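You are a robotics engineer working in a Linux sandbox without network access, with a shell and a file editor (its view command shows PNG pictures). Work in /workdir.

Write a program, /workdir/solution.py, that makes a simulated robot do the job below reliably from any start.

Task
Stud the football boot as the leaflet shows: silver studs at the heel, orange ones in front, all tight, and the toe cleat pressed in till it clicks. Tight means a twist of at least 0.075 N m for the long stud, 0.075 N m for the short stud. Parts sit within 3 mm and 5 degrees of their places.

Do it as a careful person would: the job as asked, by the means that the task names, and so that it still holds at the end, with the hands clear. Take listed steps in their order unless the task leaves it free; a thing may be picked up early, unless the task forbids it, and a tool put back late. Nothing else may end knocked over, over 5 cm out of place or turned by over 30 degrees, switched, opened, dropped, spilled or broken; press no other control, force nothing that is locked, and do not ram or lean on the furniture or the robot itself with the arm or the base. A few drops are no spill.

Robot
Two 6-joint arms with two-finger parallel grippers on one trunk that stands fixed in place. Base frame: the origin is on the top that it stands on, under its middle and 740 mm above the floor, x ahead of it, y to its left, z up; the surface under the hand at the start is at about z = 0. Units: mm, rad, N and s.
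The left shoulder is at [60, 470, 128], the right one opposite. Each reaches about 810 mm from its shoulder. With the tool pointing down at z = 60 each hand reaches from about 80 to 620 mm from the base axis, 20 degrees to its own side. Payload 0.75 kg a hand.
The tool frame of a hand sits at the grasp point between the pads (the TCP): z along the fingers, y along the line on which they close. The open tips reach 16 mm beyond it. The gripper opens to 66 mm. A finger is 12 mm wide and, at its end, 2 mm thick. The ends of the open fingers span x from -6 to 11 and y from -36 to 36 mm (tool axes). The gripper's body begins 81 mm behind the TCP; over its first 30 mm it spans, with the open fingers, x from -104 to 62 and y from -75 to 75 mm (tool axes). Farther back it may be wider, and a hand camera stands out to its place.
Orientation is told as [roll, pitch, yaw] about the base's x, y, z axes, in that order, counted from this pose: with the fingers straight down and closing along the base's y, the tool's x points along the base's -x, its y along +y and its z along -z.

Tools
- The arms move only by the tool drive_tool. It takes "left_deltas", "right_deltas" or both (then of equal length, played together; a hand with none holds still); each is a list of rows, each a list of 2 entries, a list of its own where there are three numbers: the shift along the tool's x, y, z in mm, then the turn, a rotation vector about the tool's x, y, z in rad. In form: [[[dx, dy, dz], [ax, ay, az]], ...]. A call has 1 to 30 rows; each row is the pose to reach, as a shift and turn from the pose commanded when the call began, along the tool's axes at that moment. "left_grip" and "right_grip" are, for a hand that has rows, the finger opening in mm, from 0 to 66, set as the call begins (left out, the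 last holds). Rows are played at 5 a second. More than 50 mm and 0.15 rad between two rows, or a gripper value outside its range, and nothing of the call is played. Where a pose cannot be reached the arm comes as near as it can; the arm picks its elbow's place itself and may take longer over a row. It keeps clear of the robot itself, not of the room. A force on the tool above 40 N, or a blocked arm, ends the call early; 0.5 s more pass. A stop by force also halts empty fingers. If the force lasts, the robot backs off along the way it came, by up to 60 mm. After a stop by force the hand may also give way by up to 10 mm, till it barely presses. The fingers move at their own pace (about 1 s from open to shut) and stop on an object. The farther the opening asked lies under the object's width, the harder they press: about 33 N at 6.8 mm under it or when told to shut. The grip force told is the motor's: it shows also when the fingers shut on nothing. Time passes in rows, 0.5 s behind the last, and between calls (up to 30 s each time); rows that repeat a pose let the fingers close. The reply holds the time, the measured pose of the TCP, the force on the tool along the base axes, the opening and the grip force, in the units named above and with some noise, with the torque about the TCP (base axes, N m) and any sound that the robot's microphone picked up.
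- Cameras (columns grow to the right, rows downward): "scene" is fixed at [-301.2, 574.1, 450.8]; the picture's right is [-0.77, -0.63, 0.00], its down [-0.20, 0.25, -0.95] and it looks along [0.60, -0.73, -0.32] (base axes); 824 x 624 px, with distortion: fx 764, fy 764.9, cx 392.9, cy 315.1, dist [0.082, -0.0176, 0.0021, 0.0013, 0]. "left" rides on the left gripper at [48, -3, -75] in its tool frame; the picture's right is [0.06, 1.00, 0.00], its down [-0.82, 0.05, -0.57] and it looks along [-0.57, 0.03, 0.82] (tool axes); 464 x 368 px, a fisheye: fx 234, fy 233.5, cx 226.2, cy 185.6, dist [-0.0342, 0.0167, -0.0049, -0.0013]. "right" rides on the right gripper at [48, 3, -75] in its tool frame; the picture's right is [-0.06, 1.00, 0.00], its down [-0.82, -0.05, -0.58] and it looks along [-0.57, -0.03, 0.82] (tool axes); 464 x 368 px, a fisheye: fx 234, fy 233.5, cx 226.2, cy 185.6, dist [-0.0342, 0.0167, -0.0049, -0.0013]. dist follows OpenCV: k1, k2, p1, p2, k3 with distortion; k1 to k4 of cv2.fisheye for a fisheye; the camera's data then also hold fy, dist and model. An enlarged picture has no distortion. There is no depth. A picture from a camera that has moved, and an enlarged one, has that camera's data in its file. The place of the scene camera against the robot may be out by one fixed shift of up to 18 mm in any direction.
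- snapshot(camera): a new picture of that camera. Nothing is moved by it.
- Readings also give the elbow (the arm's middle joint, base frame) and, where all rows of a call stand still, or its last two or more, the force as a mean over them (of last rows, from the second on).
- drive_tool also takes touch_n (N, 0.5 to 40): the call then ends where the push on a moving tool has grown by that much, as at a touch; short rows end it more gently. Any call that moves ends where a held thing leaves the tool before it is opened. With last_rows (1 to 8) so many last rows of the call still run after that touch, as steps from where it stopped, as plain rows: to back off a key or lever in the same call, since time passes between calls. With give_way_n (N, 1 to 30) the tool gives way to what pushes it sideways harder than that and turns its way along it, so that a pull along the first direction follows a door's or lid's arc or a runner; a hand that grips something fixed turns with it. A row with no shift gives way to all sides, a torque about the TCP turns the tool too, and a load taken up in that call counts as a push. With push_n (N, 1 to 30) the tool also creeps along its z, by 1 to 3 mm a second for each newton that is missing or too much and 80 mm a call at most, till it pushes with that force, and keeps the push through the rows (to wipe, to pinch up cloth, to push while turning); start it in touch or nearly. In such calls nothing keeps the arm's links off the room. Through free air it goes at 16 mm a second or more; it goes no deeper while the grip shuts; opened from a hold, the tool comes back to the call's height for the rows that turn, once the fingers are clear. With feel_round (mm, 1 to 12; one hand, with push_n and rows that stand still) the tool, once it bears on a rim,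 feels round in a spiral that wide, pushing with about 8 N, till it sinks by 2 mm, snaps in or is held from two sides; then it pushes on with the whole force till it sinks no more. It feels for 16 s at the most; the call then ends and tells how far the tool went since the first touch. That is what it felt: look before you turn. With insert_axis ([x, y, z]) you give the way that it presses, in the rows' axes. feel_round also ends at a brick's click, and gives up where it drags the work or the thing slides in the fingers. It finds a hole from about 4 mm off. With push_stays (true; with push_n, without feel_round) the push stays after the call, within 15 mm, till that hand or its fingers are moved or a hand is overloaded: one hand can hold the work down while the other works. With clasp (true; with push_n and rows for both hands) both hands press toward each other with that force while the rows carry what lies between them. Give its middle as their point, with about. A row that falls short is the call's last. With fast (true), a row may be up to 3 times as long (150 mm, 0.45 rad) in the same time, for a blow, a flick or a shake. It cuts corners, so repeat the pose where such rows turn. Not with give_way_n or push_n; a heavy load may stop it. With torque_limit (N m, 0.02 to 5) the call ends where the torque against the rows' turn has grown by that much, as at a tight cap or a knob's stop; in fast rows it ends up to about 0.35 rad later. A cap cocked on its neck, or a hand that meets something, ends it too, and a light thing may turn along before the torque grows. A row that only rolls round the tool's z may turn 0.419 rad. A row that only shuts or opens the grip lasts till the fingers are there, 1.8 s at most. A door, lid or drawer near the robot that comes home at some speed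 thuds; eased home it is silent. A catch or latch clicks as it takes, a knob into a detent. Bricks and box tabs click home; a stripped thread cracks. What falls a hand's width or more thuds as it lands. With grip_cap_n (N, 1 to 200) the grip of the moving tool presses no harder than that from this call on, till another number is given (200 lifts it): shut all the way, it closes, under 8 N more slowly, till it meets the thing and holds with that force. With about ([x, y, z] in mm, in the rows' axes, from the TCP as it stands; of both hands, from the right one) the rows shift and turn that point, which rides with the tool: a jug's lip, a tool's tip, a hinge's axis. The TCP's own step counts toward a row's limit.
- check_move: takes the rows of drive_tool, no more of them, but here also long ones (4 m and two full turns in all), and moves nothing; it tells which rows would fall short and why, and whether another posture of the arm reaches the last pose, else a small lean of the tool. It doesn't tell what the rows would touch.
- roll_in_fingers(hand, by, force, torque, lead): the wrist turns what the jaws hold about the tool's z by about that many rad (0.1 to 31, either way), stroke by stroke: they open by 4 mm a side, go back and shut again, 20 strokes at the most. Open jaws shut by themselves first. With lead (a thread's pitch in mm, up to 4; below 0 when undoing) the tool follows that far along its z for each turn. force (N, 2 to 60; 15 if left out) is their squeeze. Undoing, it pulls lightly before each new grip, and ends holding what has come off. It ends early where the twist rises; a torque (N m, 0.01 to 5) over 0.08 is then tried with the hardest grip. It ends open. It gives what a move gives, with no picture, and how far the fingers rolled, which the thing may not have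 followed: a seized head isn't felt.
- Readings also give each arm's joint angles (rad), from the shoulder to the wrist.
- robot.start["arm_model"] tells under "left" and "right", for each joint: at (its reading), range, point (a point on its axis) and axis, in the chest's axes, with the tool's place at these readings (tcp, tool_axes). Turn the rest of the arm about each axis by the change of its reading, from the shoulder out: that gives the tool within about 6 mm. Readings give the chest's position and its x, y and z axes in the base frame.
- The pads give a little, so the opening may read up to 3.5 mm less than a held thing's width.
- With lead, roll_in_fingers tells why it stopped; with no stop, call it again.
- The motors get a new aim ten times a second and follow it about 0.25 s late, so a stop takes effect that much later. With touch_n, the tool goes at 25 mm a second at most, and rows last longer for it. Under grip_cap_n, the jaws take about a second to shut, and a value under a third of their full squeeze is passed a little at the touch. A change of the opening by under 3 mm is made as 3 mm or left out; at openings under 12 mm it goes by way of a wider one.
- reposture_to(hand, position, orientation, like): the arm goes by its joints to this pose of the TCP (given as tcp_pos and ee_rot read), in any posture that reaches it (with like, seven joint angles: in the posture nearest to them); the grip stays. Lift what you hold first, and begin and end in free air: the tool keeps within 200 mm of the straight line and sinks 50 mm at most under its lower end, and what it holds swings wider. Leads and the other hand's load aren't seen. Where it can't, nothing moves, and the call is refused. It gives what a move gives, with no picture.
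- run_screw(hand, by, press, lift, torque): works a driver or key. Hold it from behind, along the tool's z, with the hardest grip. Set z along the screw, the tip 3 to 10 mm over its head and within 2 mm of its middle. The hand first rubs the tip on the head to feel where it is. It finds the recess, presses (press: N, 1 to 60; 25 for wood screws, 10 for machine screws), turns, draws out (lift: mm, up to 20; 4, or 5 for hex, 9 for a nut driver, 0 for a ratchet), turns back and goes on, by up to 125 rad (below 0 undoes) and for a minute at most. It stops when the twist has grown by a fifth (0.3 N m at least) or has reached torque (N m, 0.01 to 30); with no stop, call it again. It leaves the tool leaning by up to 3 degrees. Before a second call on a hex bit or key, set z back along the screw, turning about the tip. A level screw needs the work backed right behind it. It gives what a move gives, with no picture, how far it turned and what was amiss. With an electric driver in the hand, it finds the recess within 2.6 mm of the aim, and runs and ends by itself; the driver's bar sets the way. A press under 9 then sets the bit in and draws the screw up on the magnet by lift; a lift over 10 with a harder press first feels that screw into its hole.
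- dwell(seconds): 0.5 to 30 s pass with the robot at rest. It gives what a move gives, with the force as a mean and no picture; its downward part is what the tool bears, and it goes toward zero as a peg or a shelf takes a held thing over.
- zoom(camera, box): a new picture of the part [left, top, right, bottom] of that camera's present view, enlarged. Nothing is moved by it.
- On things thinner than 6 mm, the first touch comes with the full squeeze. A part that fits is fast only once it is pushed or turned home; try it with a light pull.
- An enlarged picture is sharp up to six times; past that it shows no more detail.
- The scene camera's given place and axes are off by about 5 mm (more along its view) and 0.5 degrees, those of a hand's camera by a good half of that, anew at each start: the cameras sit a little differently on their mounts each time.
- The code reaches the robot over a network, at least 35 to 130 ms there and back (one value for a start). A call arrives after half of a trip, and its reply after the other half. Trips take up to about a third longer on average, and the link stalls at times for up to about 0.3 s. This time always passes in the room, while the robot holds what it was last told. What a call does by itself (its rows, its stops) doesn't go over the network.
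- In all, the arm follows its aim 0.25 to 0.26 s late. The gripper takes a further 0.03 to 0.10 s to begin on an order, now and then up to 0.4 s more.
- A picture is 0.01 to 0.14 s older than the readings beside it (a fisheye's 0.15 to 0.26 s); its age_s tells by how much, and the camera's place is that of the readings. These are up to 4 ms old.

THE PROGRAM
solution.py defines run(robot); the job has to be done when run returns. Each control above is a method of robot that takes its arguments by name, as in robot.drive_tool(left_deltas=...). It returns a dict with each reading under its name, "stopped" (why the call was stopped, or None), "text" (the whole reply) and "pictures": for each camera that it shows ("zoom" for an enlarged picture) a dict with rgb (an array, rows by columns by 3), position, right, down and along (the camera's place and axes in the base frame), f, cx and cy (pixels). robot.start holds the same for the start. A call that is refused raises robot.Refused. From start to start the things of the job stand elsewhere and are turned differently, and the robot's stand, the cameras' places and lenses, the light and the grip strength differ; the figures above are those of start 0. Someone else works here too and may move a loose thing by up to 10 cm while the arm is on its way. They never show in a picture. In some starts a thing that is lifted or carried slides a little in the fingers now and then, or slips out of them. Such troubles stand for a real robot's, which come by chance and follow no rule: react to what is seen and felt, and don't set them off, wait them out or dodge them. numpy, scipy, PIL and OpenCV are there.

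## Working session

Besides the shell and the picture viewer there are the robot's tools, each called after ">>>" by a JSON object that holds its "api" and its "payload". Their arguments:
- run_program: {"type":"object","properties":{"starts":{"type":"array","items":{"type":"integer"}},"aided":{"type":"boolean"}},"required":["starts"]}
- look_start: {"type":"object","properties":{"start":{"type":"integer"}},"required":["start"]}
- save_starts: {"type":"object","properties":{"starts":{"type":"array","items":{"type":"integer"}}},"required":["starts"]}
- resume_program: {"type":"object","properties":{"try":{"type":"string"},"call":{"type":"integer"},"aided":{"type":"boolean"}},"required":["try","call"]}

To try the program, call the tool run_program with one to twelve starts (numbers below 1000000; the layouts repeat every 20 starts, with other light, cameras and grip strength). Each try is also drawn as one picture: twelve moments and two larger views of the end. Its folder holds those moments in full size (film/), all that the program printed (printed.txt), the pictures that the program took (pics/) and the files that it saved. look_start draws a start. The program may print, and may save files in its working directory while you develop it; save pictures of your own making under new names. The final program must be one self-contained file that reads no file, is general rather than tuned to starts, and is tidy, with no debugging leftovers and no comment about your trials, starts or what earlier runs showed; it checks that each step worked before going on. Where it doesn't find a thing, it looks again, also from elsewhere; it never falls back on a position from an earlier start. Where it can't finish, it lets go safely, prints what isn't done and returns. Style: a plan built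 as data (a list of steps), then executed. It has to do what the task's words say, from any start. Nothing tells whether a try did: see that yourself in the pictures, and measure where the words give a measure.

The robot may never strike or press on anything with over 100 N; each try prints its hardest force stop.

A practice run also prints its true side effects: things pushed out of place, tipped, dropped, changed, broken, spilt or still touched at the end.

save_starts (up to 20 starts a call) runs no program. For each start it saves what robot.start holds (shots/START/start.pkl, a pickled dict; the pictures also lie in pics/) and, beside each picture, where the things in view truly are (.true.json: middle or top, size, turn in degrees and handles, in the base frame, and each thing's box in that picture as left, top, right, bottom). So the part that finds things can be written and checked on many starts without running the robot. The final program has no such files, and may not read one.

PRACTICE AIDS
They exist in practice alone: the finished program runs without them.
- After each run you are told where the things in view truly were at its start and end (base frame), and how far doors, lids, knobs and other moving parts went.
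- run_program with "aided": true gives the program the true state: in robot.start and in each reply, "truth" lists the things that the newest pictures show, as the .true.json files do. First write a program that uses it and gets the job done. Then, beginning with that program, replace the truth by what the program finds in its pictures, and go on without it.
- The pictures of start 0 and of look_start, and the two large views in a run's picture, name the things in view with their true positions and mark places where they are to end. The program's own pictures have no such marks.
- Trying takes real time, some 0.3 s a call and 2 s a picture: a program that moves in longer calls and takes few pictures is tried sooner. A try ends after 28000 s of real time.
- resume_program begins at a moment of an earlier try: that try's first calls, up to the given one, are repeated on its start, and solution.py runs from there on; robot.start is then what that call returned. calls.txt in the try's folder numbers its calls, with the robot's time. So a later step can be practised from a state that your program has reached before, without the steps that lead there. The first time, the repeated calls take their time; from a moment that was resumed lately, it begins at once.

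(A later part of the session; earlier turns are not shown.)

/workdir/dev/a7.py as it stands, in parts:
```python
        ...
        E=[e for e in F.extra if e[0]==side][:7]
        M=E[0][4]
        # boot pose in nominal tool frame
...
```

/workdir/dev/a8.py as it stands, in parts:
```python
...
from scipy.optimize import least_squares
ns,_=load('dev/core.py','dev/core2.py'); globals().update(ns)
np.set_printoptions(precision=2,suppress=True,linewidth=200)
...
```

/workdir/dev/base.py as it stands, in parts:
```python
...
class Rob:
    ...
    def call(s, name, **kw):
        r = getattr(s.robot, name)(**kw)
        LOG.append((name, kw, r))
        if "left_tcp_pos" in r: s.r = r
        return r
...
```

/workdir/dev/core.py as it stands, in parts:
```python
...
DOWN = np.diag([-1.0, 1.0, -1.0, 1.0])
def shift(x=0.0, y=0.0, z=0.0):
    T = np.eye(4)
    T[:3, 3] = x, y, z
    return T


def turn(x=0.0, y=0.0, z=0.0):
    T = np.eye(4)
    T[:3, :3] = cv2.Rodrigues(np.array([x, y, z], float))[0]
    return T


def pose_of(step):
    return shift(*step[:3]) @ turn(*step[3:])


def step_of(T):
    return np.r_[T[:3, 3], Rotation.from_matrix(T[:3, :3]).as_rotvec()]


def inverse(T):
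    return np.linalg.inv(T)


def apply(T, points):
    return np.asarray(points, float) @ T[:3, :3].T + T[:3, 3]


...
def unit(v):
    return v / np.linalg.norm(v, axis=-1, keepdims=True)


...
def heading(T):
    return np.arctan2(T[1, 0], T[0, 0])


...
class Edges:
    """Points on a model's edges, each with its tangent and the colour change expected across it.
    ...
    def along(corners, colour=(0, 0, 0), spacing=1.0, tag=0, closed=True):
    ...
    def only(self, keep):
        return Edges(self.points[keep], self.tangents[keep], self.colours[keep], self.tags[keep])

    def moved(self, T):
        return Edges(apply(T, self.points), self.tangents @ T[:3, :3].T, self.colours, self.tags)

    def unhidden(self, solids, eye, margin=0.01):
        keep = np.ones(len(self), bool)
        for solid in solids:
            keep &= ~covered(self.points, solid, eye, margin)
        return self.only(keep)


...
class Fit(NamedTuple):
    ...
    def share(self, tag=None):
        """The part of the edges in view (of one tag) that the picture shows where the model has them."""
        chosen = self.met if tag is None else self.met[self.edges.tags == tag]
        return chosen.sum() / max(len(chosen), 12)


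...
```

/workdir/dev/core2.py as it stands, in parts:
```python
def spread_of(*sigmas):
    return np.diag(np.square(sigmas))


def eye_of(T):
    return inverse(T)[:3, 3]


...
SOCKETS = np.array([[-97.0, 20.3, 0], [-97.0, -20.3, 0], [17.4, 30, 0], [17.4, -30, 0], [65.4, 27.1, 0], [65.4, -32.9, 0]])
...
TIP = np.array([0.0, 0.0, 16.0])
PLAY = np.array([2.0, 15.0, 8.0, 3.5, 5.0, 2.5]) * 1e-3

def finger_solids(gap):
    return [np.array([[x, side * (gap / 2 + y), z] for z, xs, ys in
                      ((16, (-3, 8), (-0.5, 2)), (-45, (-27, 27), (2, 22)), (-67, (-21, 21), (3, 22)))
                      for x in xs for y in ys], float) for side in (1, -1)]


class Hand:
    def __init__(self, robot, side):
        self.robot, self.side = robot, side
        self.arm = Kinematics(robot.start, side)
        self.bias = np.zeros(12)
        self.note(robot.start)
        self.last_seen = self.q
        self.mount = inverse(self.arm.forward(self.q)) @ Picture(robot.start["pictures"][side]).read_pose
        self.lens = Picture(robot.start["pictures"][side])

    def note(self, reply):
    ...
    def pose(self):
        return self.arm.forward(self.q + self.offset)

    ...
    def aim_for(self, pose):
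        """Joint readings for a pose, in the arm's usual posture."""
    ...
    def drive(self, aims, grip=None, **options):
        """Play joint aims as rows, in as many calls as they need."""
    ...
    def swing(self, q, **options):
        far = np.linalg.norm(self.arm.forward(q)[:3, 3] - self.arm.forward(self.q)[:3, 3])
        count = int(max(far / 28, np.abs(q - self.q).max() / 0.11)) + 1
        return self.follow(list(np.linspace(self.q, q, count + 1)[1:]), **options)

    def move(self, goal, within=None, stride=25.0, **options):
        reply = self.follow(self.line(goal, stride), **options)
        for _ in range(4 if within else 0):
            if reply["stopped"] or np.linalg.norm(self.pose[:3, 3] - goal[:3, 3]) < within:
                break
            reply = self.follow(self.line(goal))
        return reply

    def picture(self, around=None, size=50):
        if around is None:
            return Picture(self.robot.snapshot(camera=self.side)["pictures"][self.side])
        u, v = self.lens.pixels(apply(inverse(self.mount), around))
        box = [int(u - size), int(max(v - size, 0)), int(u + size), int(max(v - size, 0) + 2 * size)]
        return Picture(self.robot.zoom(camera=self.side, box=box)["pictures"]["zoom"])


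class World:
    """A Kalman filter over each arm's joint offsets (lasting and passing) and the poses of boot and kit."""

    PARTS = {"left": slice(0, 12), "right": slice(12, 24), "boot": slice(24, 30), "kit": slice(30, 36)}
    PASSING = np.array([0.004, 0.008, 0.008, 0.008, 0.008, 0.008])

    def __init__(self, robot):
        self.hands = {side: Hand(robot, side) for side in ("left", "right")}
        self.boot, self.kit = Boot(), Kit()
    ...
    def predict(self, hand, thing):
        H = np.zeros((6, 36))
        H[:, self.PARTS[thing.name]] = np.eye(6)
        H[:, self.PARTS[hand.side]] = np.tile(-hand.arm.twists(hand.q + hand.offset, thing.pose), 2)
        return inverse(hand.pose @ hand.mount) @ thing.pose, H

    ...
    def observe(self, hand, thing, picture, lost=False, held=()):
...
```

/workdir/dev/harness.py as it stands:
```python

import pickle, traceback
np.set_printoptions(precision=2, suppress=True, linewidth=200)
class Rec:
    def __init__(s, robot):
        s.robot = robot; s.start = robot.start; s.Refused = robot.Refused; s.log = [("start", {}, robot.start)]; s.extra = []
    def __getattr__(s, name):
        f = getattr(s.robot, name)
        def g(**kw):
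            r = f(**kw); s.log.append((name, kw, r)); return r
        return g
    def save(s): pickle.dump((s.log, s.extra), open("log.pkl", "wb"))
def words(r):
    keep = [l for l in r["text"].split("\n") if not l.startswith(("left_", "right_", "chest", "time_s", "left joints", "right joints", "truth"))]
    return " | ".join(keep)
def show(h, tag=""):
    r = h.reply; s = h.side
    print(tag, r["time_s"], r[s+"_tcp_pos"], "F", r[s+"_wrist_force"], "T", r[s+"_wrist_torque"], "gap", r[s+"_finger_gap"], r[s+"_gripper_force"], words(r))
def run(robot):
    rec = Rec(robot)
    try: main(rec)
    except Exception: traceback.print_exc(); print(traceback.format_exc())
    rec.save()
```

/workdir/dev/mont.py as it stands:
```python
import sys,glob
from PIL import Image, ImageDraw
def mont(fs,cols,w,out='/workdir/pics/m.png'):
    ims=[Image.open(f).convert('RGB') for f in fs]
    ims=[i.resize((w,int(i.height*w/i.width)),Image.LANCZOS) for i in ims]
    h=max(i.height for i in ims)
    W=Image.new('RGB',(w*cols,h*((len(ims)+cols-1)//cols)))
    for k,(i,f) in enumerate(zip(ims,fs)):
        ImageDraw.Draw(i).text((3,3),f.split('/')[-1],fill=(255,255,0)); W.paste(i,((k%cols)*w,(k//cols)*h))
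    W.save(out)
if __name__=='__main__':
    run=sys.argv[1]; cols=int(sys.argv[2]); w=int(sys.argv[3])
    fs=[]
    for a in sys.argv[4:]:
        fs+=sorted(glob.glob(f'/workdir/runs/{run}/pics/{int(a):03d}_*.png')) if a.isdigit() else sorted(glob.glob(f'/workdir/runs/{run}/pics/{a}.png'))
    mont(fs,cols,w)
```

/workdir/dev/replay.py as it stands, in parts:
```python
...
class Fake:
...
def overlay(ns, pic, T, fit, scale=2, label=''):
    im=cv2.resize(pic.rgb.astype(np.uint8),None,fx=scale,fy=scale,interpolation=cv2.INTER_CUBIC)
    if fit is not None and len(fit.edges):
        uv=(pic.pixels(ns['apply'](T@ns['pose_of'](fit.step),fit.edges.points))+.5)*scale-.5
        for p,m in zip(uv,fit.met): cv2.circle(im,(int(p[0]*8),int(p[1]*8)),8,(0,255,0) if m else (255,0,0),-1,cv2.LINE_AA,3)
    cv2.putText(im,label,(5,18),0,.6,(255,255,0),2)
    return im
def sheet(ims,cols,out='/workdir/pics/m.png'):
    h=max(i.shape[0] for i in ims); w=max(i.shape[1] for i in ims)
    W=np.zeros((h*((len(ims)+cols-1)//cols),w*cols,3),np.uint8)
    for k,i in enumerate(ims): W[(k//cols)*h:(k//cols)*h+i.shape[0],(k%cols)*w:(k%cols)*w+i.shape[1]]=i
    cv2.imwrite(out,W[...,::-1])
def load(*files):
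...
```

```bash
cd /workdir && sed -i "s/M=E\[0\]\[4\]/M=E[0][4].copy(); M[:3,3]=48,(-3 if side=='left' else 3),-75/" dev/a7.py && python3 dev/a7.py 008_start3 008_start4 008_start16 | grep axis
```

```text
008_start3 left axis at [ 0.62 -2.2 ] rms [0.67] dir deg [-0.09 -0.24] [65.9, 30.0]
008_start3 right axis at [ 2.38 -0.44] rms [0.58] dir deg [ 0.35 -0.08] [65.9, 30.0]
008_start4 left axis at [ 1.88 -0.85] rms [1.01] dir deg [ 0.06 -0.32] [66.0, 30.0]
008_start4 right axis at [2.59 0.47] rms [0.72] dir deg [-0.19  0.22] [66.0, 30.0]
008_start16 left axis at [1.98 0.26] rms [0.69] dir deg [ 0.07 -0.02] [66.0, 30.0]
008_start16 right axis at [1.33 2.75] rms [0.94] dir deg [-0.07  0.32] [66.0, 30.0]
```

```bash
cd /workdir && python3 - <<'E'
s=open('dev/core2.py').read()
s=s.replace('''class Hand:
    def __init__''','''def finger_edges(gap):
    """The outline of both fingertips as the hand's camera sees it."""
    edges = Edges()
    for side in (1, -1):
        corners = ((FINGERTIP + [0, gap / 2, 0]) * [1, side, 1])[::side]
        for a, b in zip(corners, corners[1:]):
            trim = 0.3 * unit(b - a)
            spacing = 0.4 if a[2] == b[2] else 2.0
            edges += Edges.along([a + trim, b - trim], (0.6, 0.6, 0.6), spacing, closed=False)
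    return edges


class Hand:
    def __init__''')
s=s.replace('''PLAY = np''','''FINGERTIP = np.array([[12.2, 12.9, -9], [7.3, 1.55, 16], [7.3, -0.1, 16], [-2.7, -0.1, 16], [-11.8, 2.4, -9]])
PLAY = np''')
s=s.replace('''class World:''','''    def calibrate(self):
        """Find where the camera sits on the hand, from the outline of the open fingertips."""
        edges = finger_edges(self.gap).moved(shift(*-TIP))
        T = inverse(self.mount) @ shift(*TIP)
        spread = spread_of(3, 3, 3, 0.005, 0.005, 0.005)
        fit = self.picture().fit(lambda pose: edges, T, spread, (14, 9, 5, 3), bloom=0.5)
        shares = [fit.share()]
        for side in (1, -1):
            T = T @ pose_of(fit.step)
            picture = self.picture(apply(self.mount @ T, [2, side * self.gap / 2, -8]), 45)
            fit = picture.fit(lambda pose: edges, T, fit.spread + spread * (0.05 if side > 0 else 0), (9, 5, 3), noise=1.5)
            shares.append(fit.share())
        if min(shares) > 0.6:
            self.mount = shift(*TIP) @ inverse(T @ pose_of(fit.step))
        return shares


class World:''').replace('''["zoom"])


    def calibrate''','''["zoom"])

    def calibrate''')
open('dev/core2.py','w').write(s)
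E
cat > dev/e5.py <<'E'
def tru(r, name="stud"):
    return [(t["name"], t["centre"], t["yaw"], t["tilt"], t["foot_top_z"]) for t in r.get("truth", []) if name in t["name"] and "kit" not in t["name"] and "leaf" not in t["name"]]
def main(robot):
    w = World(robot)
    for h in w.hands.values(): print(h.calibrate(), h.mount[:3,3])
    h = w.hands["right"]; h.swing(h.aim_for(shift(250, -300, 300) @ DOWN))
    h = w.hands["left"]
    h.swing(h.aim_for(shift(270, 210, 260) @ turn(0,0,-1.57) @ shift(40,0,0) @ DOWN))
    f = w.observe(h, w.kit, h.picture(), lost=True)
    h.swing(h.aim_for(shift(230, 70, 270) @ turn(0,0,-1.0) @ DOWN))
    f = w.observe(h, w.boot, h.picture(), lost=True)
    stud = lambda z: w.kit.pose @ shift(30, 215, 20 + z) @ DOWN @ shift(0, 0, -16)
    h.swing(h.aim_for(stud(200)), grip=30)
    for z in (90, 22, 2.5):
        h.move(stud(z), within=1.5)
        f = w.observe(h, w.kit, h.picture())
    print("kit", f and f.share(), step_of(inverse(stud(2.5)) @ h.pose), np.degrees(h.offset))
    Z = lambda: h.picture(np.array([2,0,14.]), 45)
    Z()
    h.drive([h.q]*3, grip=5); show(h, "grip")
    h.move(h.pose @ shift(0,0,-40)); show(h, "lift")
    h.move(stud(200))
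    sock = lambda z: w.boot.pose @ shift(*SOCKETS[0]) @ turn(0,0,-heading(w.boot.pose)-1.2) @ shift(0,0,z) @ DOWN @ shift(0,0,-16)
    for z in (60, 25, 13):
        h.move(sock(z), within=1.)
        f = w.observe(h, w.boot, h.picture())
        print(z, "boot", f and f.share(), step_of(inverse(sock(z)) @ h.pose), np.degrees(h.offset))
    Z()
    def T(tag):
        r = robot.snapshot(camera="left"); show(h, tag); print("    ", step_of(inverse(sock(0)) @ h.pose), tru(r, "long"), tru(r,"boot")); Z()
    T("above")
    h.move(sock(8), within=.7); T("8")
    h.move(sock(5), stride=1.5); T("5")
    h.move(sock(2), stride=1.5); T("2")
    h.drive([h.q]*3, grip=26); T("open")
    for k in range(3):
        h.note(robot.roll_in_fingers(hand="left", by=6.28, lead=0.8, force=15, torque=0.09)); T("roll")
    print("calls", len(robot.log))
E
cat dev/core.py dev/core2.py dev/harness.py dev/e5.py > solution.py
```

```text
(no output)
```

>>> {"api": "run_program", "payload": {"starts": [0], "aided": true}}

```text
start 0: the program ran to its end; ended at 132 s after 64 calls; force stops 0; side effects: none; picture: runs/011_start0/film.png
truly, at the start (base frame, mm): mounted football boot middle [220.0, 5.0, 85.0], turned -65.0 degrees; long stud middle [255.0, 240.0, 25.0], turned -90.0 degrees; long stud middle [195.0, 240.0, 25.0], turned -90.0 degrees; short stud middle [270.0, -180.0, 23.0], turned -90.0 degrees; short stud middle [215.0, -180.0, 23.0], turned -90.0 degrees; short stud middle [270.0, -235.0, 23.0], turned -90.0 degrees; short stud middle [215.0, -235.0, 23.0], turned -90.0 degrees; toe cleat middle [160.0, -207.0, 24.0], turned -90.0 degrees; stud kit board middle [225.0, 25.0, 10.0], turned -90.0 degrees; stud leaflet middle [520.0, 25.0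, 133.0], turned -90.0 degrees
truly, at the end (base frame, mm): mounted football boot middle [220.0, 5.0, 85.0], turned -65.0 degrees; long stud middle [198.0, 101.0, 171.0], turned -4.0 degrees; long stud middle [195.0, 240.0, 25.0], turned -90.0 degrees; short stud middle [270.0, -180.0, 23.0], turned -90.0 degrees; short stud middle [215.0, -180.0, 23.0], turned -90.0 degrees; short stud middle [270.0, -235.0, 23.0], turned -90.0 degrees; short stud middle [215.0, -235.0, 23.0], turned -90.0 degrees; toe cleat middle [160.0, -207.0, 24.0], turned -90.0 degrees; stud kit board middle [225.0, 25.0, 10.0], turned -90.0 degrees; stud leaflet middle [520.0, 25.0, 133.0], turned -90.0 degrees
 boot', [220.0, 5.0, 85.0], -65.0, 0, [6.0, 163.0])]
8 45.6 [193.0, 102.1, 190.9] F [-1.5, 1.7, -2.2] T [-0.13, -0.07, -0.01] gap 15.0 29.3 
     [ 2.06 -0.25 -8.05 -0.    0.   -0.  ] [('long stud', [196.0, 106.0, 179.0], -157.0, 0, [167.0, 192.0]), ('long stud', [195.0, 240.0, 25.0], -90.0, 0, [13.0, 37.0])] [('mounted football boot', [220.0, 5.0, 85.0], -65.0, 0, [6.0, 163.0])]
5 47.3 [194.4, 100.3, 188.9] F [0.3, -0.3, -1.9] T [0.01, 0.04, 0.03] gap 15.0 28.9 
     [-0.11  0.39 -6.03 -0.   -0.   -0.  ] [('long stud', [198.0, 104.0, 177.0], -157.0, 1, [165.0, 190.0]), ('long stud', [195.0, 240.0, 25.0], -90.0, 0, [13.0, 37.0])] [('mounted football boot', [220.0, 5.0, 85.0], -65.0, 0, [6.0, 163.0])]
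2 49.0 [194.5, 99.1, 185.6] F [2.0, -4.5, 2.4] T [0.11, 0.09, -0.09] gap 15.0 29.0 
     [-1.27  0.03 -2.72 -0.   -0.01  0.  ] [('long stud', [198.0, 101.0, 174.0], -157.0, 4, [161.0, 186.0]), ('long stud', [195.0, 240.0, 25.0], -90.0, 0, [13.0, 37.0])] [('mounted football boot', [220.0, 5.0, 85.0], -65.0, 0, [6.0, 163.0])]
open 51.0 [194.4, 99.6, 185.7] F [0.0, 0.4, -1.8] T [-0.15, -0.12, 0.03] gap 25.8 0.1 
     [-0.77  0.12 -2.82 -0.   -0.    0.  ] [('long stud', [198.0, 101.0, 173.0], -157.0, 0, [161.0, 185.0]), ('long stud', [195.0, 240.0, 25.0], -90.0, 0, [13.0, 37.0])] [('mounted football boot', [220.0, 5.0, 85.0], -65.0, 0, [6.0, 163.0])]
roll 86.7 [194.5, 99.4, 180.0] F [0.7, -2.7, -0.2] T [-0.07, -0.1, 0.03] gap 45.2 0.0 fingers rolled: 6.283 | strokes: 4
     [-0.97  0.08  2.95  0.01 -0.01  0.13] [('long stud', [198.0, 101.0, 172.0], -165.0, 0, [160.0, 184.0]), ('long stud', [195.0, 240.0, 25.0], -90.0, 0, [13.0, 37.0])] [('mounted football boot', [220.0, 5.0, 85.0], -65.0, 0, [6.0, 163.0])]
roll 102.6 [196.0, 100.0, 179.3] F [2.4, -4.5, 4.5] T [0.27, -0.03, -0.03] gap 17.0 12.0 fingers rolled: 2.443 | strokes: 2 | stopped: the grip shut on nothing
     [-0.92  1.68  3.68  0.01 -0.01 -0.57] [('long stud', [198.0, 101.0, 172.0], 55.0, 0, [160.0, 184.0]), ('long stud', [195.0, 240.0, 25.0], -90.0, 0, [13.0, 37.0])] [('mounted football boot', [220.0, 5.0, 85.0], -65.0, 0, [6.0, 163.0])]
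roll 132.1 [194.4, 100.9, 179.7] F [-0.8, 2.3, -1.1] T [-0.18, 0.03, 0.01] gap 24.8 0.0 fingers rolled: 6.283 | strokes: 4
     [ 0.49  0.52  3.29 -0.02 -0.02  2.55] [('long stud', [198.0, 101.0, 171.0], -4.0, 0, [159.0, 183.0]), ('long stud', [195.0, 240.0, 25.0], -90.0, 0, [13.0, 37.0])] [('mounted football boot', [220.0, 5.0, 85.0], -65.0, 0, [6.0, 163.0])]
calls 65
```

```bash
cd /workdir && head -9 runs/011_start0/printed.txt | cut -c1-250; cat > dev/zm.py <<'E'
import sys,glob; sys.path.insert(0,'/workdir/dev')
from mont import mont
fs=sorted(glob.glob(f'/workdir/runs/{sys.argv[1]}/pics/*{sys.argv[5] if len(sys.argv)>5 else "zoom"}.png'))
a,b=sys.argv[2].split(':'); fs=fs[int(a) if a else None:int(b) if b else None]
mont(fs,int(sys.argv[3]),int(sys.argv[4]))
E
python3 dev/zm.py 011_start0 -10: 5 340; python3 - <<'E'
import pickle
log,_=pickle.load(open('/workdir/runs/011_start0/log.pkl','rb'))
for n,k,r in log:
    if n=='roll_in_fingers': print([ (a,b) for a,b in r.items() if not a.startswith(('left','right','chest','text','truth'))])
E
```

```text
[np.float64(0.9907407407407407), np.float64(1.0), np.float64(1.0)] [ 48.11  -5.65 -76.43]
[np.float64(0.9907407407407407), np.float64(1.0), np.float64(1.0)] [ 44.66   2.37 -73.11]
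kit 1.0 [-0.76  0.74  1.03 -0.   -0.    0.  ] [ 0.04  0.35 -0.38 -2.22  0.74 -1.23]
grip 20.9 [255.0, 239.4, 37.1] F [-1.0, 0.7, -0.1] T [-0.01, -0.04, -0.02] gap 15.0 29.3 
lift 22.3 [254.2, 239.1, 74.5] F [-0.4, -0.9, -0.8] T [0.1, 0.07, 0.02] gap 15.0 29.1 
60 boot 1.0 [ 0.03  0.94  2.85 -0.    0.02  0.01] [-0.01  0.88 -0.23 -2.24  0.8  -1.31]
25 boot 0.9375 [-0.86 -0.11 -1.14  0.   -0.    0.  ] [-0.02  0.95 -0.5  -2.17  0.98 -1.29]
13 boot 0.7604166666666666 [ 0.53 -0.08 -0.81  0.   -0.   -0.01] [-0.02  0.84 -0.4  -2.16  0.93 -1.23]
above 39.2 [193.7, 100.7, 196.7] F [-0.4, 0.0, -0.2] T [-0.05, -0.09, -0.01] gap 15.0 28.7 
[('stopped', None), ('time_s', 86.7), ('fingers rolled', 6.283), ('strokes', 4), ('pictures', {})]
[('stopped', 'the grip shut on nothing'), ('time_s', 102.6), ('fingers rolled', 2.443), ('strokes', 2), ('pictures', {})]
[('stopped', None), ('time_s', 132.1), ('fingers rolled', 6.283), ('strokes', 4), ('pictures', {})]
```

View /workdir/pics/m.png

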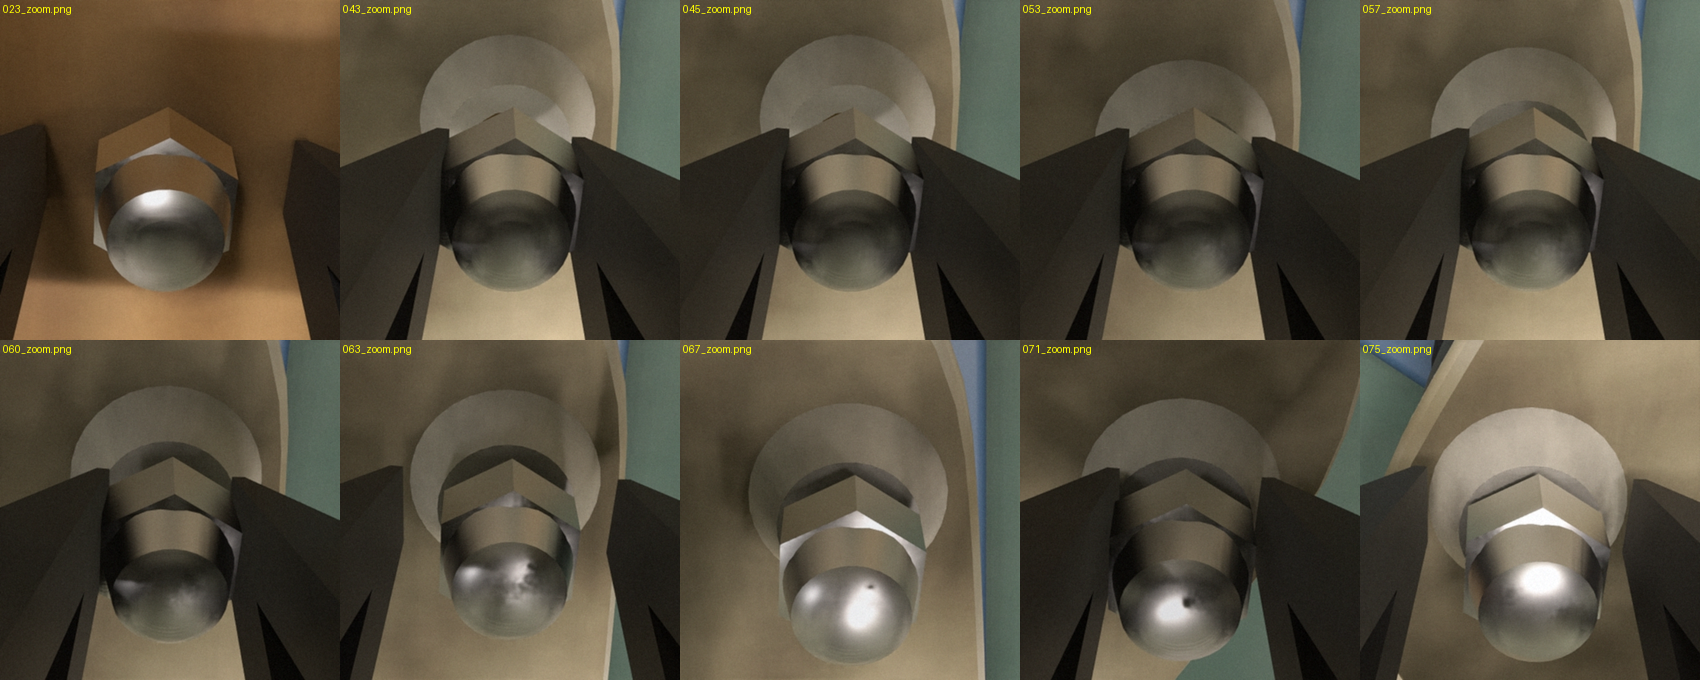

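```bash
cd /workdir && python3 - <<'E'
s=open('dev/e5.py').read()
a=s.index('    h.move(sock(8)')
s=s[:a]+'''    h.move(sock(8), within=.7)
    h.move(sock(5), stride=1.5)
    h.move(sock(2), stride=1.5); T("2")
    for k in range(4):
        h.note(robot.roll_in_fingers(hand="left", by=12.56, lead=0.8, force=15, torque=0.12)); T("roll")
        if h.reply["stopped"]: break
    for z in (20, 40, 70):
        h.move(h.pose @ shift(0,0,-20), grip=40); T("up")
    print("calls", len(robot.log))
'''
s=s.replace('tru(r, "long"), tru(r,"boot")','tru(r, "long")[:1]')
open('dev/e5.py','w').write(s)
E
cat dev/core.py dev/core2.py dev/harness.py dev/e5.py > solution.py
```

```text
(no output)
```

>>> {"api": "run_program", "payload": {"starts": [0], "aided": true}}

```text
start 0: the program ran to its end; ended at 283 s after 67 calls; force stops 0; side effects: none; picture: runs/012_start0/film.png
truly, at the start (base frame, mm): mounted football boot middle [220.0, 5.0, 85.0], turned -65.0 degrees; long stud middle [255.0, 240.0, 25.0], turned -90.0 degrees; long stud middle [195.0, 240.0, 25.0], turned -90.0 degrees; short stud middle [270.0, -180.0, 23.0], turned -90.0 degrees; short stud middle [215.0, -180.0, 23.0], turned -90.0 degrees; short stud middle [270.0, -235.0, 23.0], turned -90.0 degrees; short stud middle [215.0, -235.0, 23.0], turned -90.0 degrees; toe cleat middle [160.0, -207.0, 24.0], turned -90.0 degrees; stud kit board middle [225.0, 25.0, 10.0], turned -90.0 degrees; stud leaflet middle [520.0, 25.0, 133.0], turned -90.0 degrees
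truly, at the end (base frame, mm): mounted football boot middle [221.0, 6.0, 85.0], turned -66.0 degrees; long stud middle [200.0, 103.0, 168.0], turned 98.0 degrees; long stud middle [195.0, 240.0, 25.0], turned -90.0 degrees; short stud middle [270.0, -180.0, 23.0], turned -90.0 degrees; short stud middle [215.0, -180.0, 23.0], turned -90.0 degrees; short stud middle [270.0, -235.0, 23.0], turned -90.0 degrees; short stud middle [215.0, -235.0, 23.0], turned -90.0 degrees; toe cleat middle [160.0, -207.0, 24.0], turned -90.0 degrees; stud kit board middle [225.0, 25.0, 10.0], turned -90.0 degrees; stud leaflet middle [520.0, 25.0, 133.0], turned -90.0 degrees
.  ] [ 0.05  0.32 -0.36 -2.18  0.75 -1.23]
grip 20.6 [255.4, 238.5, 37.5] F [1.1, -0.6, 0.7] T [0.0, 0.01, -0.04] gap 15.0 29.0 
lift 22.0 [255.0, 238.2, 75.1] F [2.0, -2.5, 0.2] T [0.11, 0.11, -0.02] gap 15.0 29.3 
60 boot 1.0 [-1.14  1.86  6.01 -0.01  0.01 -0.  ] [ 0.01  0.8  -0.16 -2.28  0.79 -1.32]
25 boot 0.9479166666666666 [-0.07  1.12 -1.2  -0.   -0.01 -0.01] [ 0.    0.71 -0.12 -2.24  0.81 -1.27]
13 boot 0.7604166666666666 [-0.37 -0.16 -0.    0.    0.    0.  ] [-0.    0.68 -0.18 -2.15  0.86 -1.27]
above 41.1 [194.0, 100.0, 196.0] F [0.5, -0.5, -0.1] T [-0.03, -0.05, 0.03] gap 15.0 29.2 
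     [ -0.37  -0.16 -13.     0.     0.     0.  ] [('long stud', [197.0, 104.0, 184.0], -157.0, 1, [172.0, 196.0])]
2 45.4 [194.3, 100.8, 187.1] F [1.0, -2.0, 1.1] T [0.07, -0.03, 0.01] gap 15.0 28.8 
     [ 0.23  0.38 -4.12 -0.   -0.   -0.  ] [('long stud', [197.0, 105.0, 175.0], -157.0, 1, [163.0, 187.0])]
roll 104.1 [196.2, 101.0, 185.6] F [-0.4, 1.3, -1.1] T [-0.01, -0.07, -0.02] gap 25.2 0.1 fingers rolled: 10.996 | strokes: 8
     [-0.25  2.23 -2.65 -0.    0.01  2.57] [('long stud', [200.0, 102.0, 172.0], -64.0, 0, [160.0, 184.0])]
roll 162.3 [196.1, 101.5, 180.5] F [-0.1, 0.8, -3.0] T [-0.12, -0.11, 0.03] gap 45.2 0.0 fingers rolled: 12.566 | strokes: 5
     [0.25 2.3  2.45 0.   0.01 2.7 ] [('long stud', [200.0, 102.0, 170.0], -70.0, 0, [158.0, 182.0])]
roll 225.4 [196.3, 100.9, 181.6] F [-0.6, 0.5, -0.8] T [-0.02, -0.08, 0.0] gap 45.2 0.0 fingers rolled: 6.301 | strokes: 6
     [-0.4   2.29  1.31  0.01  0.01  2.66] [('long stud', [200.0, 103.0, 169.0], -68.0, 0, [157.0, 181.0])]
roll 279.3 [196.1, 100.6, 179.3] F [-0.1, -2.3, 1.8] T [0.06, -0.04, -0.03] gap 25.2 0.0 fingers rolled: 9.512 | strokes: 6 | stopped: the twist at the wrist rose to the torque asked for
     [-0.61  1.97  3.62 -0.01  0.   -0.1 ] [('long stud', [200.0, 103.0, 168.0], 98.0, 0, [156.0, 180.0])]
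up 280.6 [196.0, 101.1, 196.0] F [-1.8, 2.9, -3.4] T [-0.14, -0.03, 0.01] gap 40.1 0.0 
     [ -0.09   2.11 -13.13  -0.01   0.01  -0.1 ] [('long stud', [200.0, 103.0, 168.0], 98.0, 0, [156.0, 180.0])]
up 281.9 [195.4, 100.3, 215.2] F [0.5, 1.4, -2.8] T [-0.09, -0.07, 0.0] gap 40.1 0.0 
     [ -0.59   1.29 -32.33  -0.01   0.01  -0.1 ] [('long stud', [200.0, 103.0, 168.0], 98.0, 0, [156.0, 180.0])]
up 283.2 [195.7, 99.7, 237.6] F [1.1, 0.0, 0.4] T [0.16, 0.03, 0.0] gap 40.1 0.0 
     [ -1.21   1.33 -54.71  -0.01   0.01  -0.1 ] [('long stud', [200.0, 103.0, 168.0], 98.0, 0, [156.0, 180.0])]
calls 68
```

```bash
cd /workdir; python3 dev/zm.py 012_start0 -8: 4 400
```

```text
(no output)
```

View /workdir/pics/m.png

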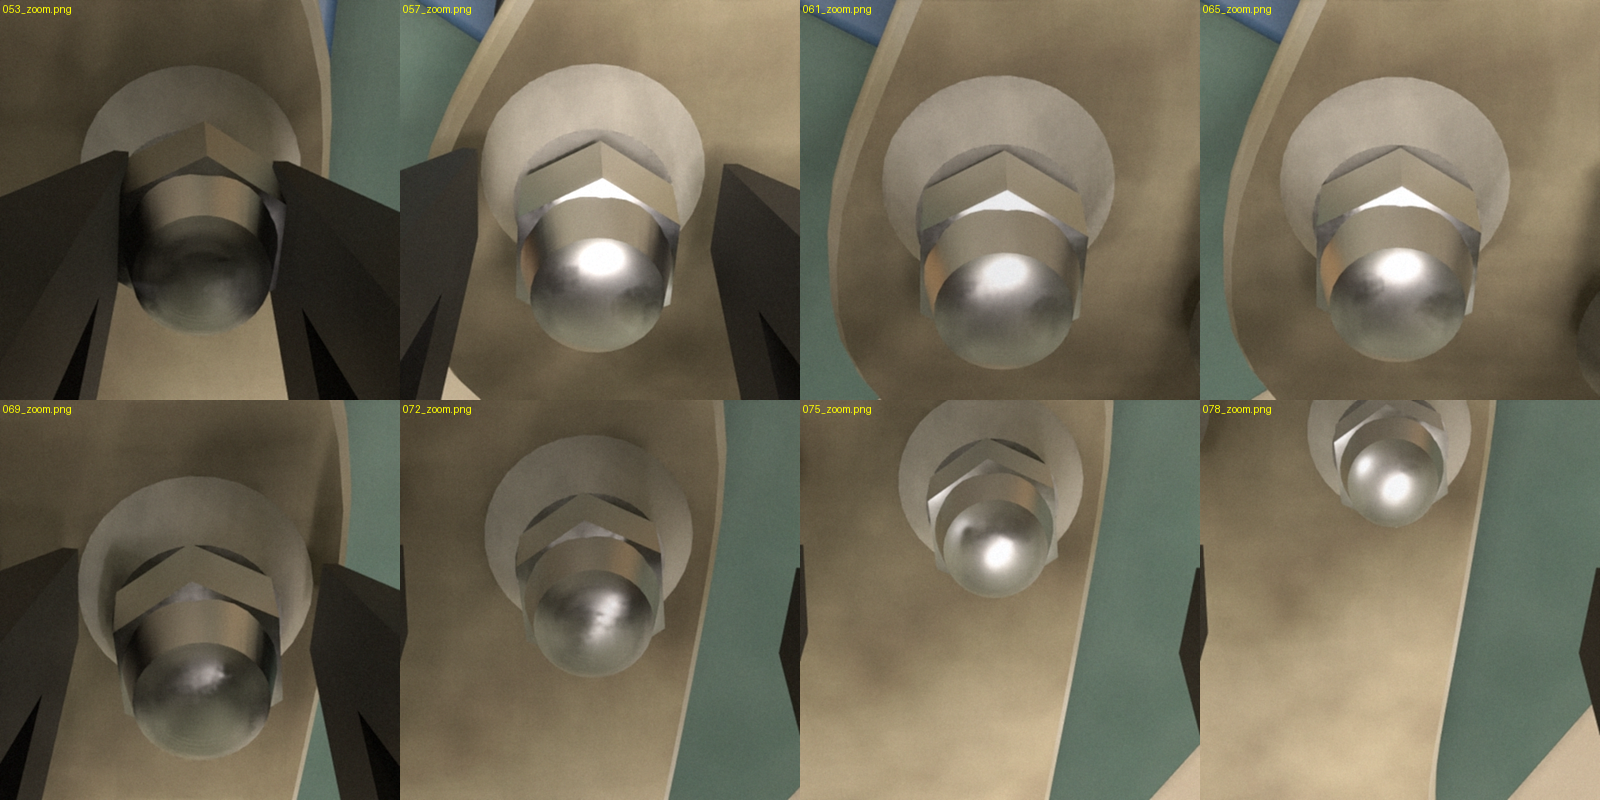

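```bash
cd /workdir && cat > dev/a10.py <<'E'
import sys; sys.path.insert(0,'/workdir/dev')
from replay import *
import io,contextlib
ns,pics=load('dev/core.py','dev/core2.py','dev/harness.py','dev/e5.py'); globals().update({k:v for k,v in ns.items() if k not in('run','load')})
F=Fake('012_start0'); W=[]
i0=World.__init__
def init(s,r): i0(s,r); W.append(s)
World.__init__=init
o0=World.observe; ims=[]
def obs(s,hand,thing,pic,**k):
    f=o0(s,hand,thing,pic,**k); T,_=s.predict(hand,thing); last=pic.last
    solids=[apply(inverse(hand.mount),x) for x in finger_solids(hand.gap)]
    g=pic.fit(lambda pose: thing.edges(eye_of(pose),True).only(np.ones(len(thing.edges(eye_of(pose),True)),bool)).unhidden([apply(inverse(pose),x) for x in solids],eye_of(pose)),T,spread_of(20,20,20,.2,.2,.2),(3,2,2),bloom=thing.bloom)
    tip=lambda T: inverse(hand.mount@T)@[0,0,16,1]
    print('OBS',thing.name,'read z',hand.reply['left_tcp_pos'][2],'filter',tip(T)[:3],'free',tip(T@pose_of(g.step))[:3],np.degrees(g.step[3:]),np.sqrt(np.diag(g.spread))[:3],'Z',thing.pose[2,3],file=sys.stderr)
    ims.append(overlay(ns,pic,*last,scale=2))
    return f
World.observe=obs
with contextlib.redirect_stdout(io.StringIO()):
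    try: ns['main'](F)
    except StopIteration as e: print(e)
sheet(ims[-4:],2)
E
python3 dev/a10.py
```

```text
OBS kit read z 257.3 filter [ 50.2  148.35 242.88] free [ 50.13 148.22 243.01] [-0.03  0.02  0.01] [0.55 0.22 1.8 ] Z -0.04229353957122187
OBS boot read z 271.3 filter [-54.82  34.41  86.56] free [-55.    34.64  86.31] [ 0.16  0.13 -0.01] [0.17 0.17 0.79] Z 161.49745538085938
OBS kit read z 129.2 filter [ 28.97 211.96 114.25] free [ 28.6  211.54 113.95] [-0.25  0.22  0.03] [0.72 0.22 3.37] Z -0.43195889021622486
OBS kit read z 58.2 filter [ 29.42 214.93  43.12] free [ 29.33 214.82  42.94] [-0.22  0.16  0.02] [0.8  0.13 1.87] Z -0.40723297831443034
OBS kit read z 37.5 filter [ 31.25 214.71  21.91] free [ 31.28 214.71  21.8 ] [-0.11  0.04 -0.01] [0.85 0.11 1.47] Z -0.3748552691033208
OBS boot read z 237.9 filter [-95.99  22.3   53.99] free [-95.94  22.08  54.18] [-0.23 -0.08  0.  ] [0.33 0.17 0.6 ] Z 162.10423496695913
OBS boot read z 209.7 filter [-96.78  21.48  26.2 ] free [-96.8   21.53  26.19] [0.09 0.01 0.  ] [0.32 0.17 0.47] Z 162.09606010613584
OBS boot read z 196.0 filter [-96.68  20.09  13.  ] free [-96.93  20.5   13.3 ] [ 0.7  -0.03  0.11] [0.7  0.21 1.05] Z 162.07189484304976
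```

View /workdir/pics/m.png

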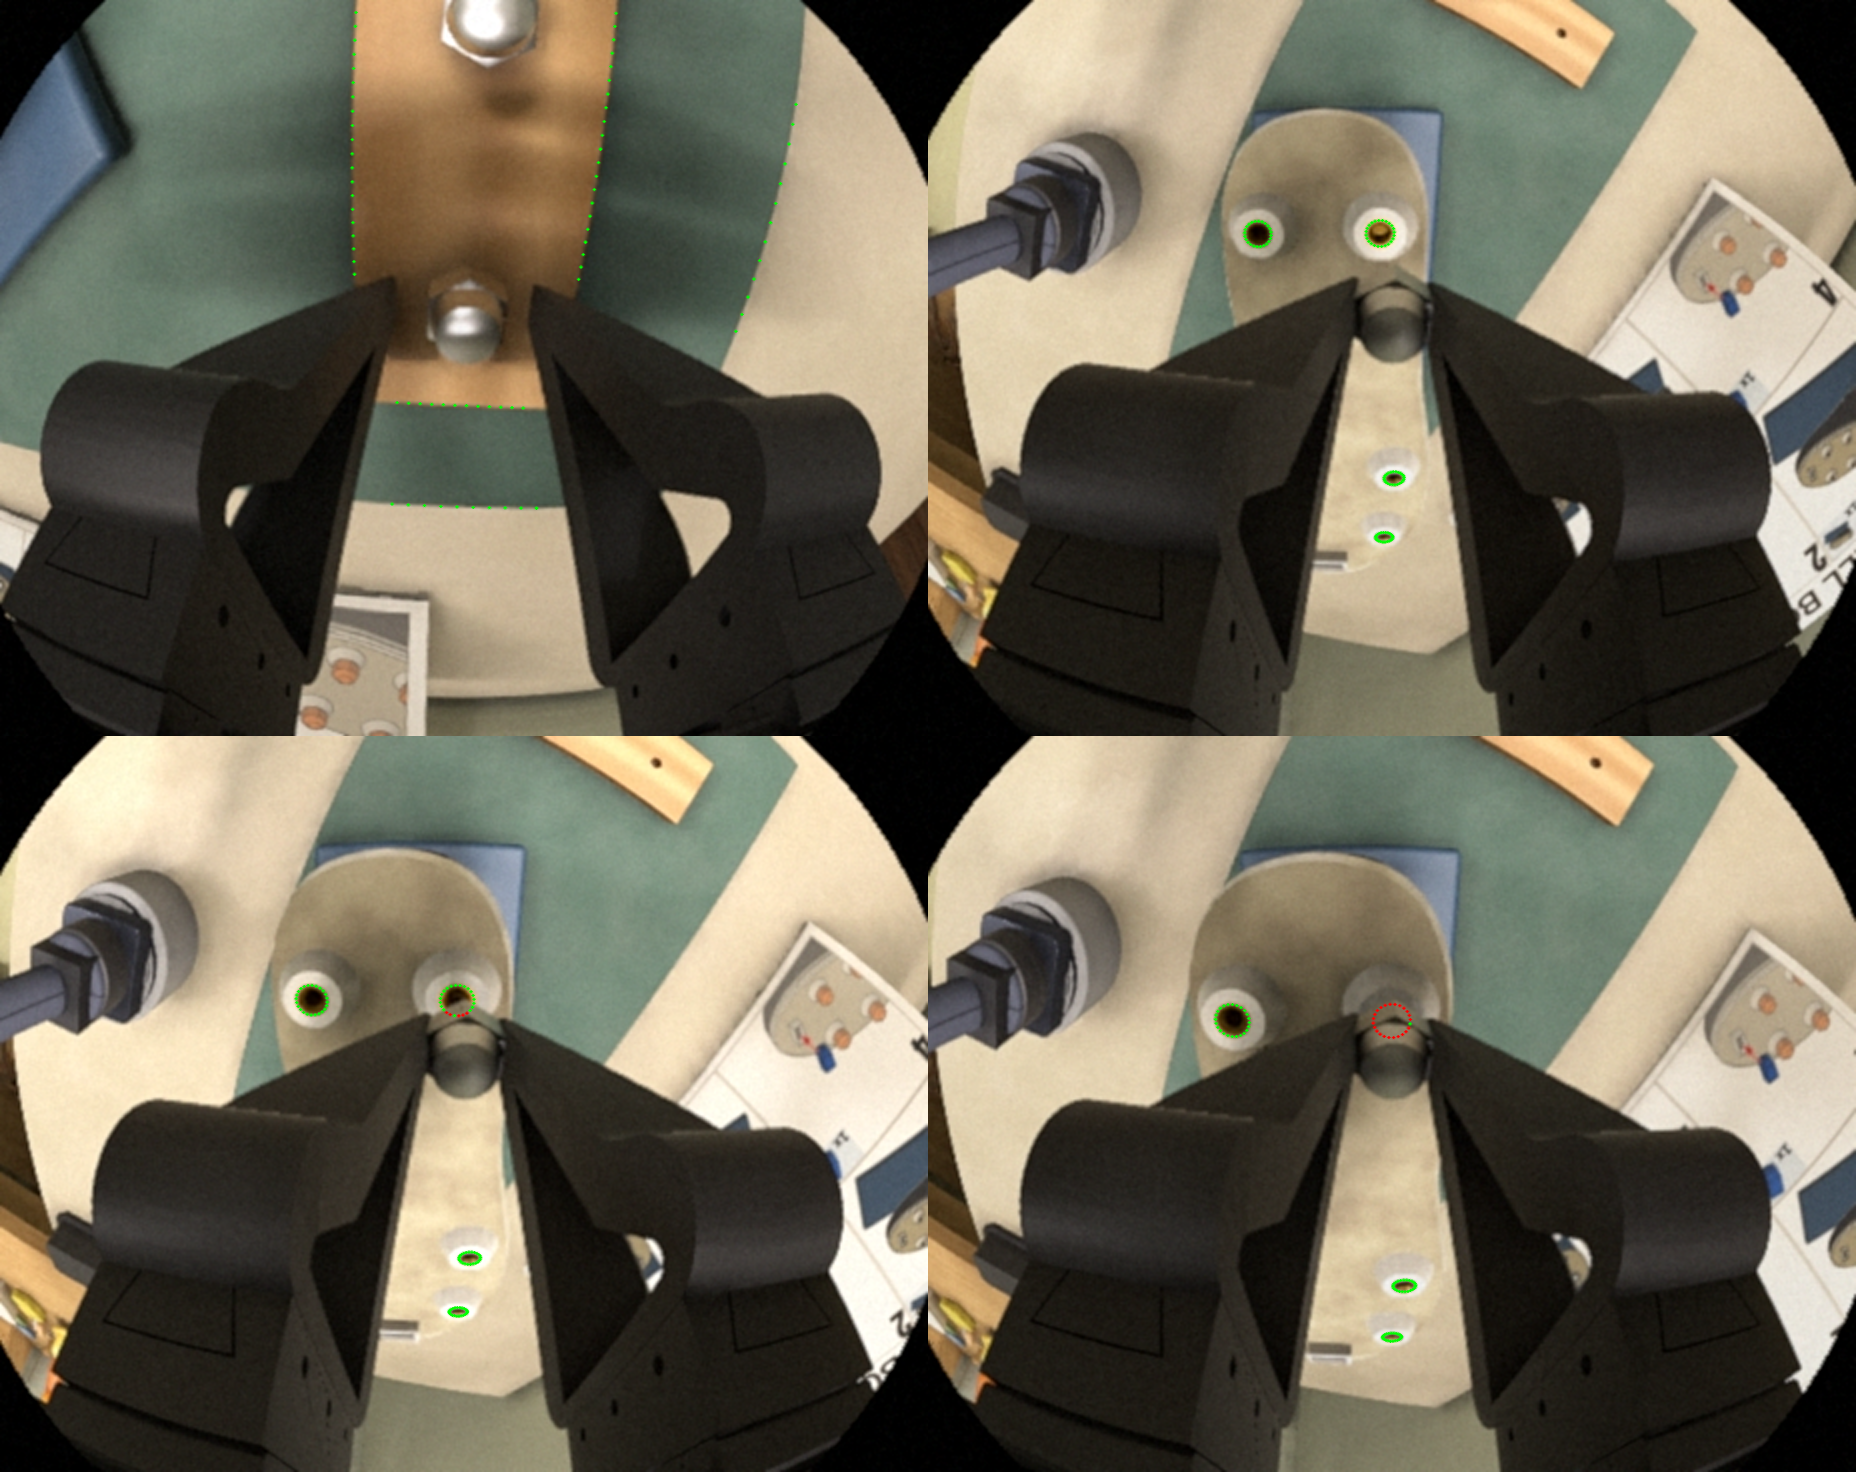

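```bash
cd /workdir && python3 - <<'E'
import json,glob,numpy as np,pickle
out={}
for s in range(20):
    T=[]
    for f in glob.glob(f'shots/{s}/pics/*.true.json'): T+=json.load(open(f))['things']
    b=[t for t in T if 'boot' in t['name']]; k=[t for t in T if 'kit' in t['name']]
    if not b: print(s,'no boot',[t['name'] for t in T]); continue
    b=b[0];k=k[0]; out[s]=(b['centre'],b['yaw'],k['centre'],k['yaw']+90)
    c=np.array(b['centre'][:2]); y=np.radians(b['yaw']); R=np.array([[np.cos(y),-np.sin(y)],[np.sin(y),np.cos(y)]])
    S=(np.array([[-97.0, 20.3], [-97.0, -20.3], [17.4, 30], [17.4, -30], [65.4, 27.1], [65.4, -32.9],[105,-3]])*1.04+[4,0])@R.T+c
    dl=np.linalg.norm(S-[60,470],axis=1); dr=np.linalg.norm(S-[60,-470],axis=1)
    print(s,c,b['yaw'],k['centre'][:2],'supply',np.r_[dl[:2],dr[2:]].round().astype(int),'near',np.minimum(dl,dr).round().astype(int),'both',np.maximum(dl,dr)[:6].min().round())
json.dump(out,open('dev/layouts.json','w'))
st=pickle.load(open('shots/0/start.pkl','rb')); print(st['arm_model']['left']['range'])
E
ls shots/10 shots/10/pics
```

```text
0 [220.   5.] -65.0 [225.0, 25.0] supply [393 399 508 464 474 426 424] near [393 399 508 464 474 426 424] both 512.0
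1 [305. -25.] -90.0 [325.0, -25.0] supply [479 457 505 474 462 428 411] near [479 457 505 474 462 428 411] both 560.0
2 [259.  72.] -95.0 [274.0, 27.0] supply [380 353 565 548 517 499 468] near [380 353 480 449 517 493 468] both 499.0
3 [212.  -1.] -112.0 [225.0, -25.0] supply [441 410 470 474 420 425 380] near [441 410 470 474 420 425 380] both 493.0
4 [223.   3.] -77.0 [225.0, -25.0] supply [402 396 500 465 458 421 407] near [402 396 500 465 458 421 407] both 514.0
5 [194.  45.] 85.0 [221.0, 11.0] supply [530 543 550 560 600 609 644] near [433 442 414 439 368 397 345] both 530.0
6 [258. -71.] 14.0 [275.0, -25.0] supply [553 595 484 438 515 472 524] near [408 371 484 438 515 472 524] both 548.0
7 [307. -52.] 18.0 [325.0, 25.0] supply [552 594 523 483 559 522 574] near [434 402 523 483 559 522 574] both 550.0
8 [302.   0.] -13.0 [325.0, -25.0] supply [454 490 564 505 577 519 564] near [454 490 520 505 558 519 564] both 492.0
9 [258. -26.] -7.0 [275.0, 75.0] supply [475 515 523 464 538 481 528] near [475 446 518 464 538 481 528] both 488.0
shots/10:
pics
start.pkl

shots/10/pics:
000_left.json
000_left.png
000_left.true.json
000_right.json
000_right.png
000_right.true.json
000_scene.json
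000_scene.png
000_scene.true.jsonTraceback (most recent call last):
  File "<stdin>", line 8, in <module>
IndexError: list index out of range
```

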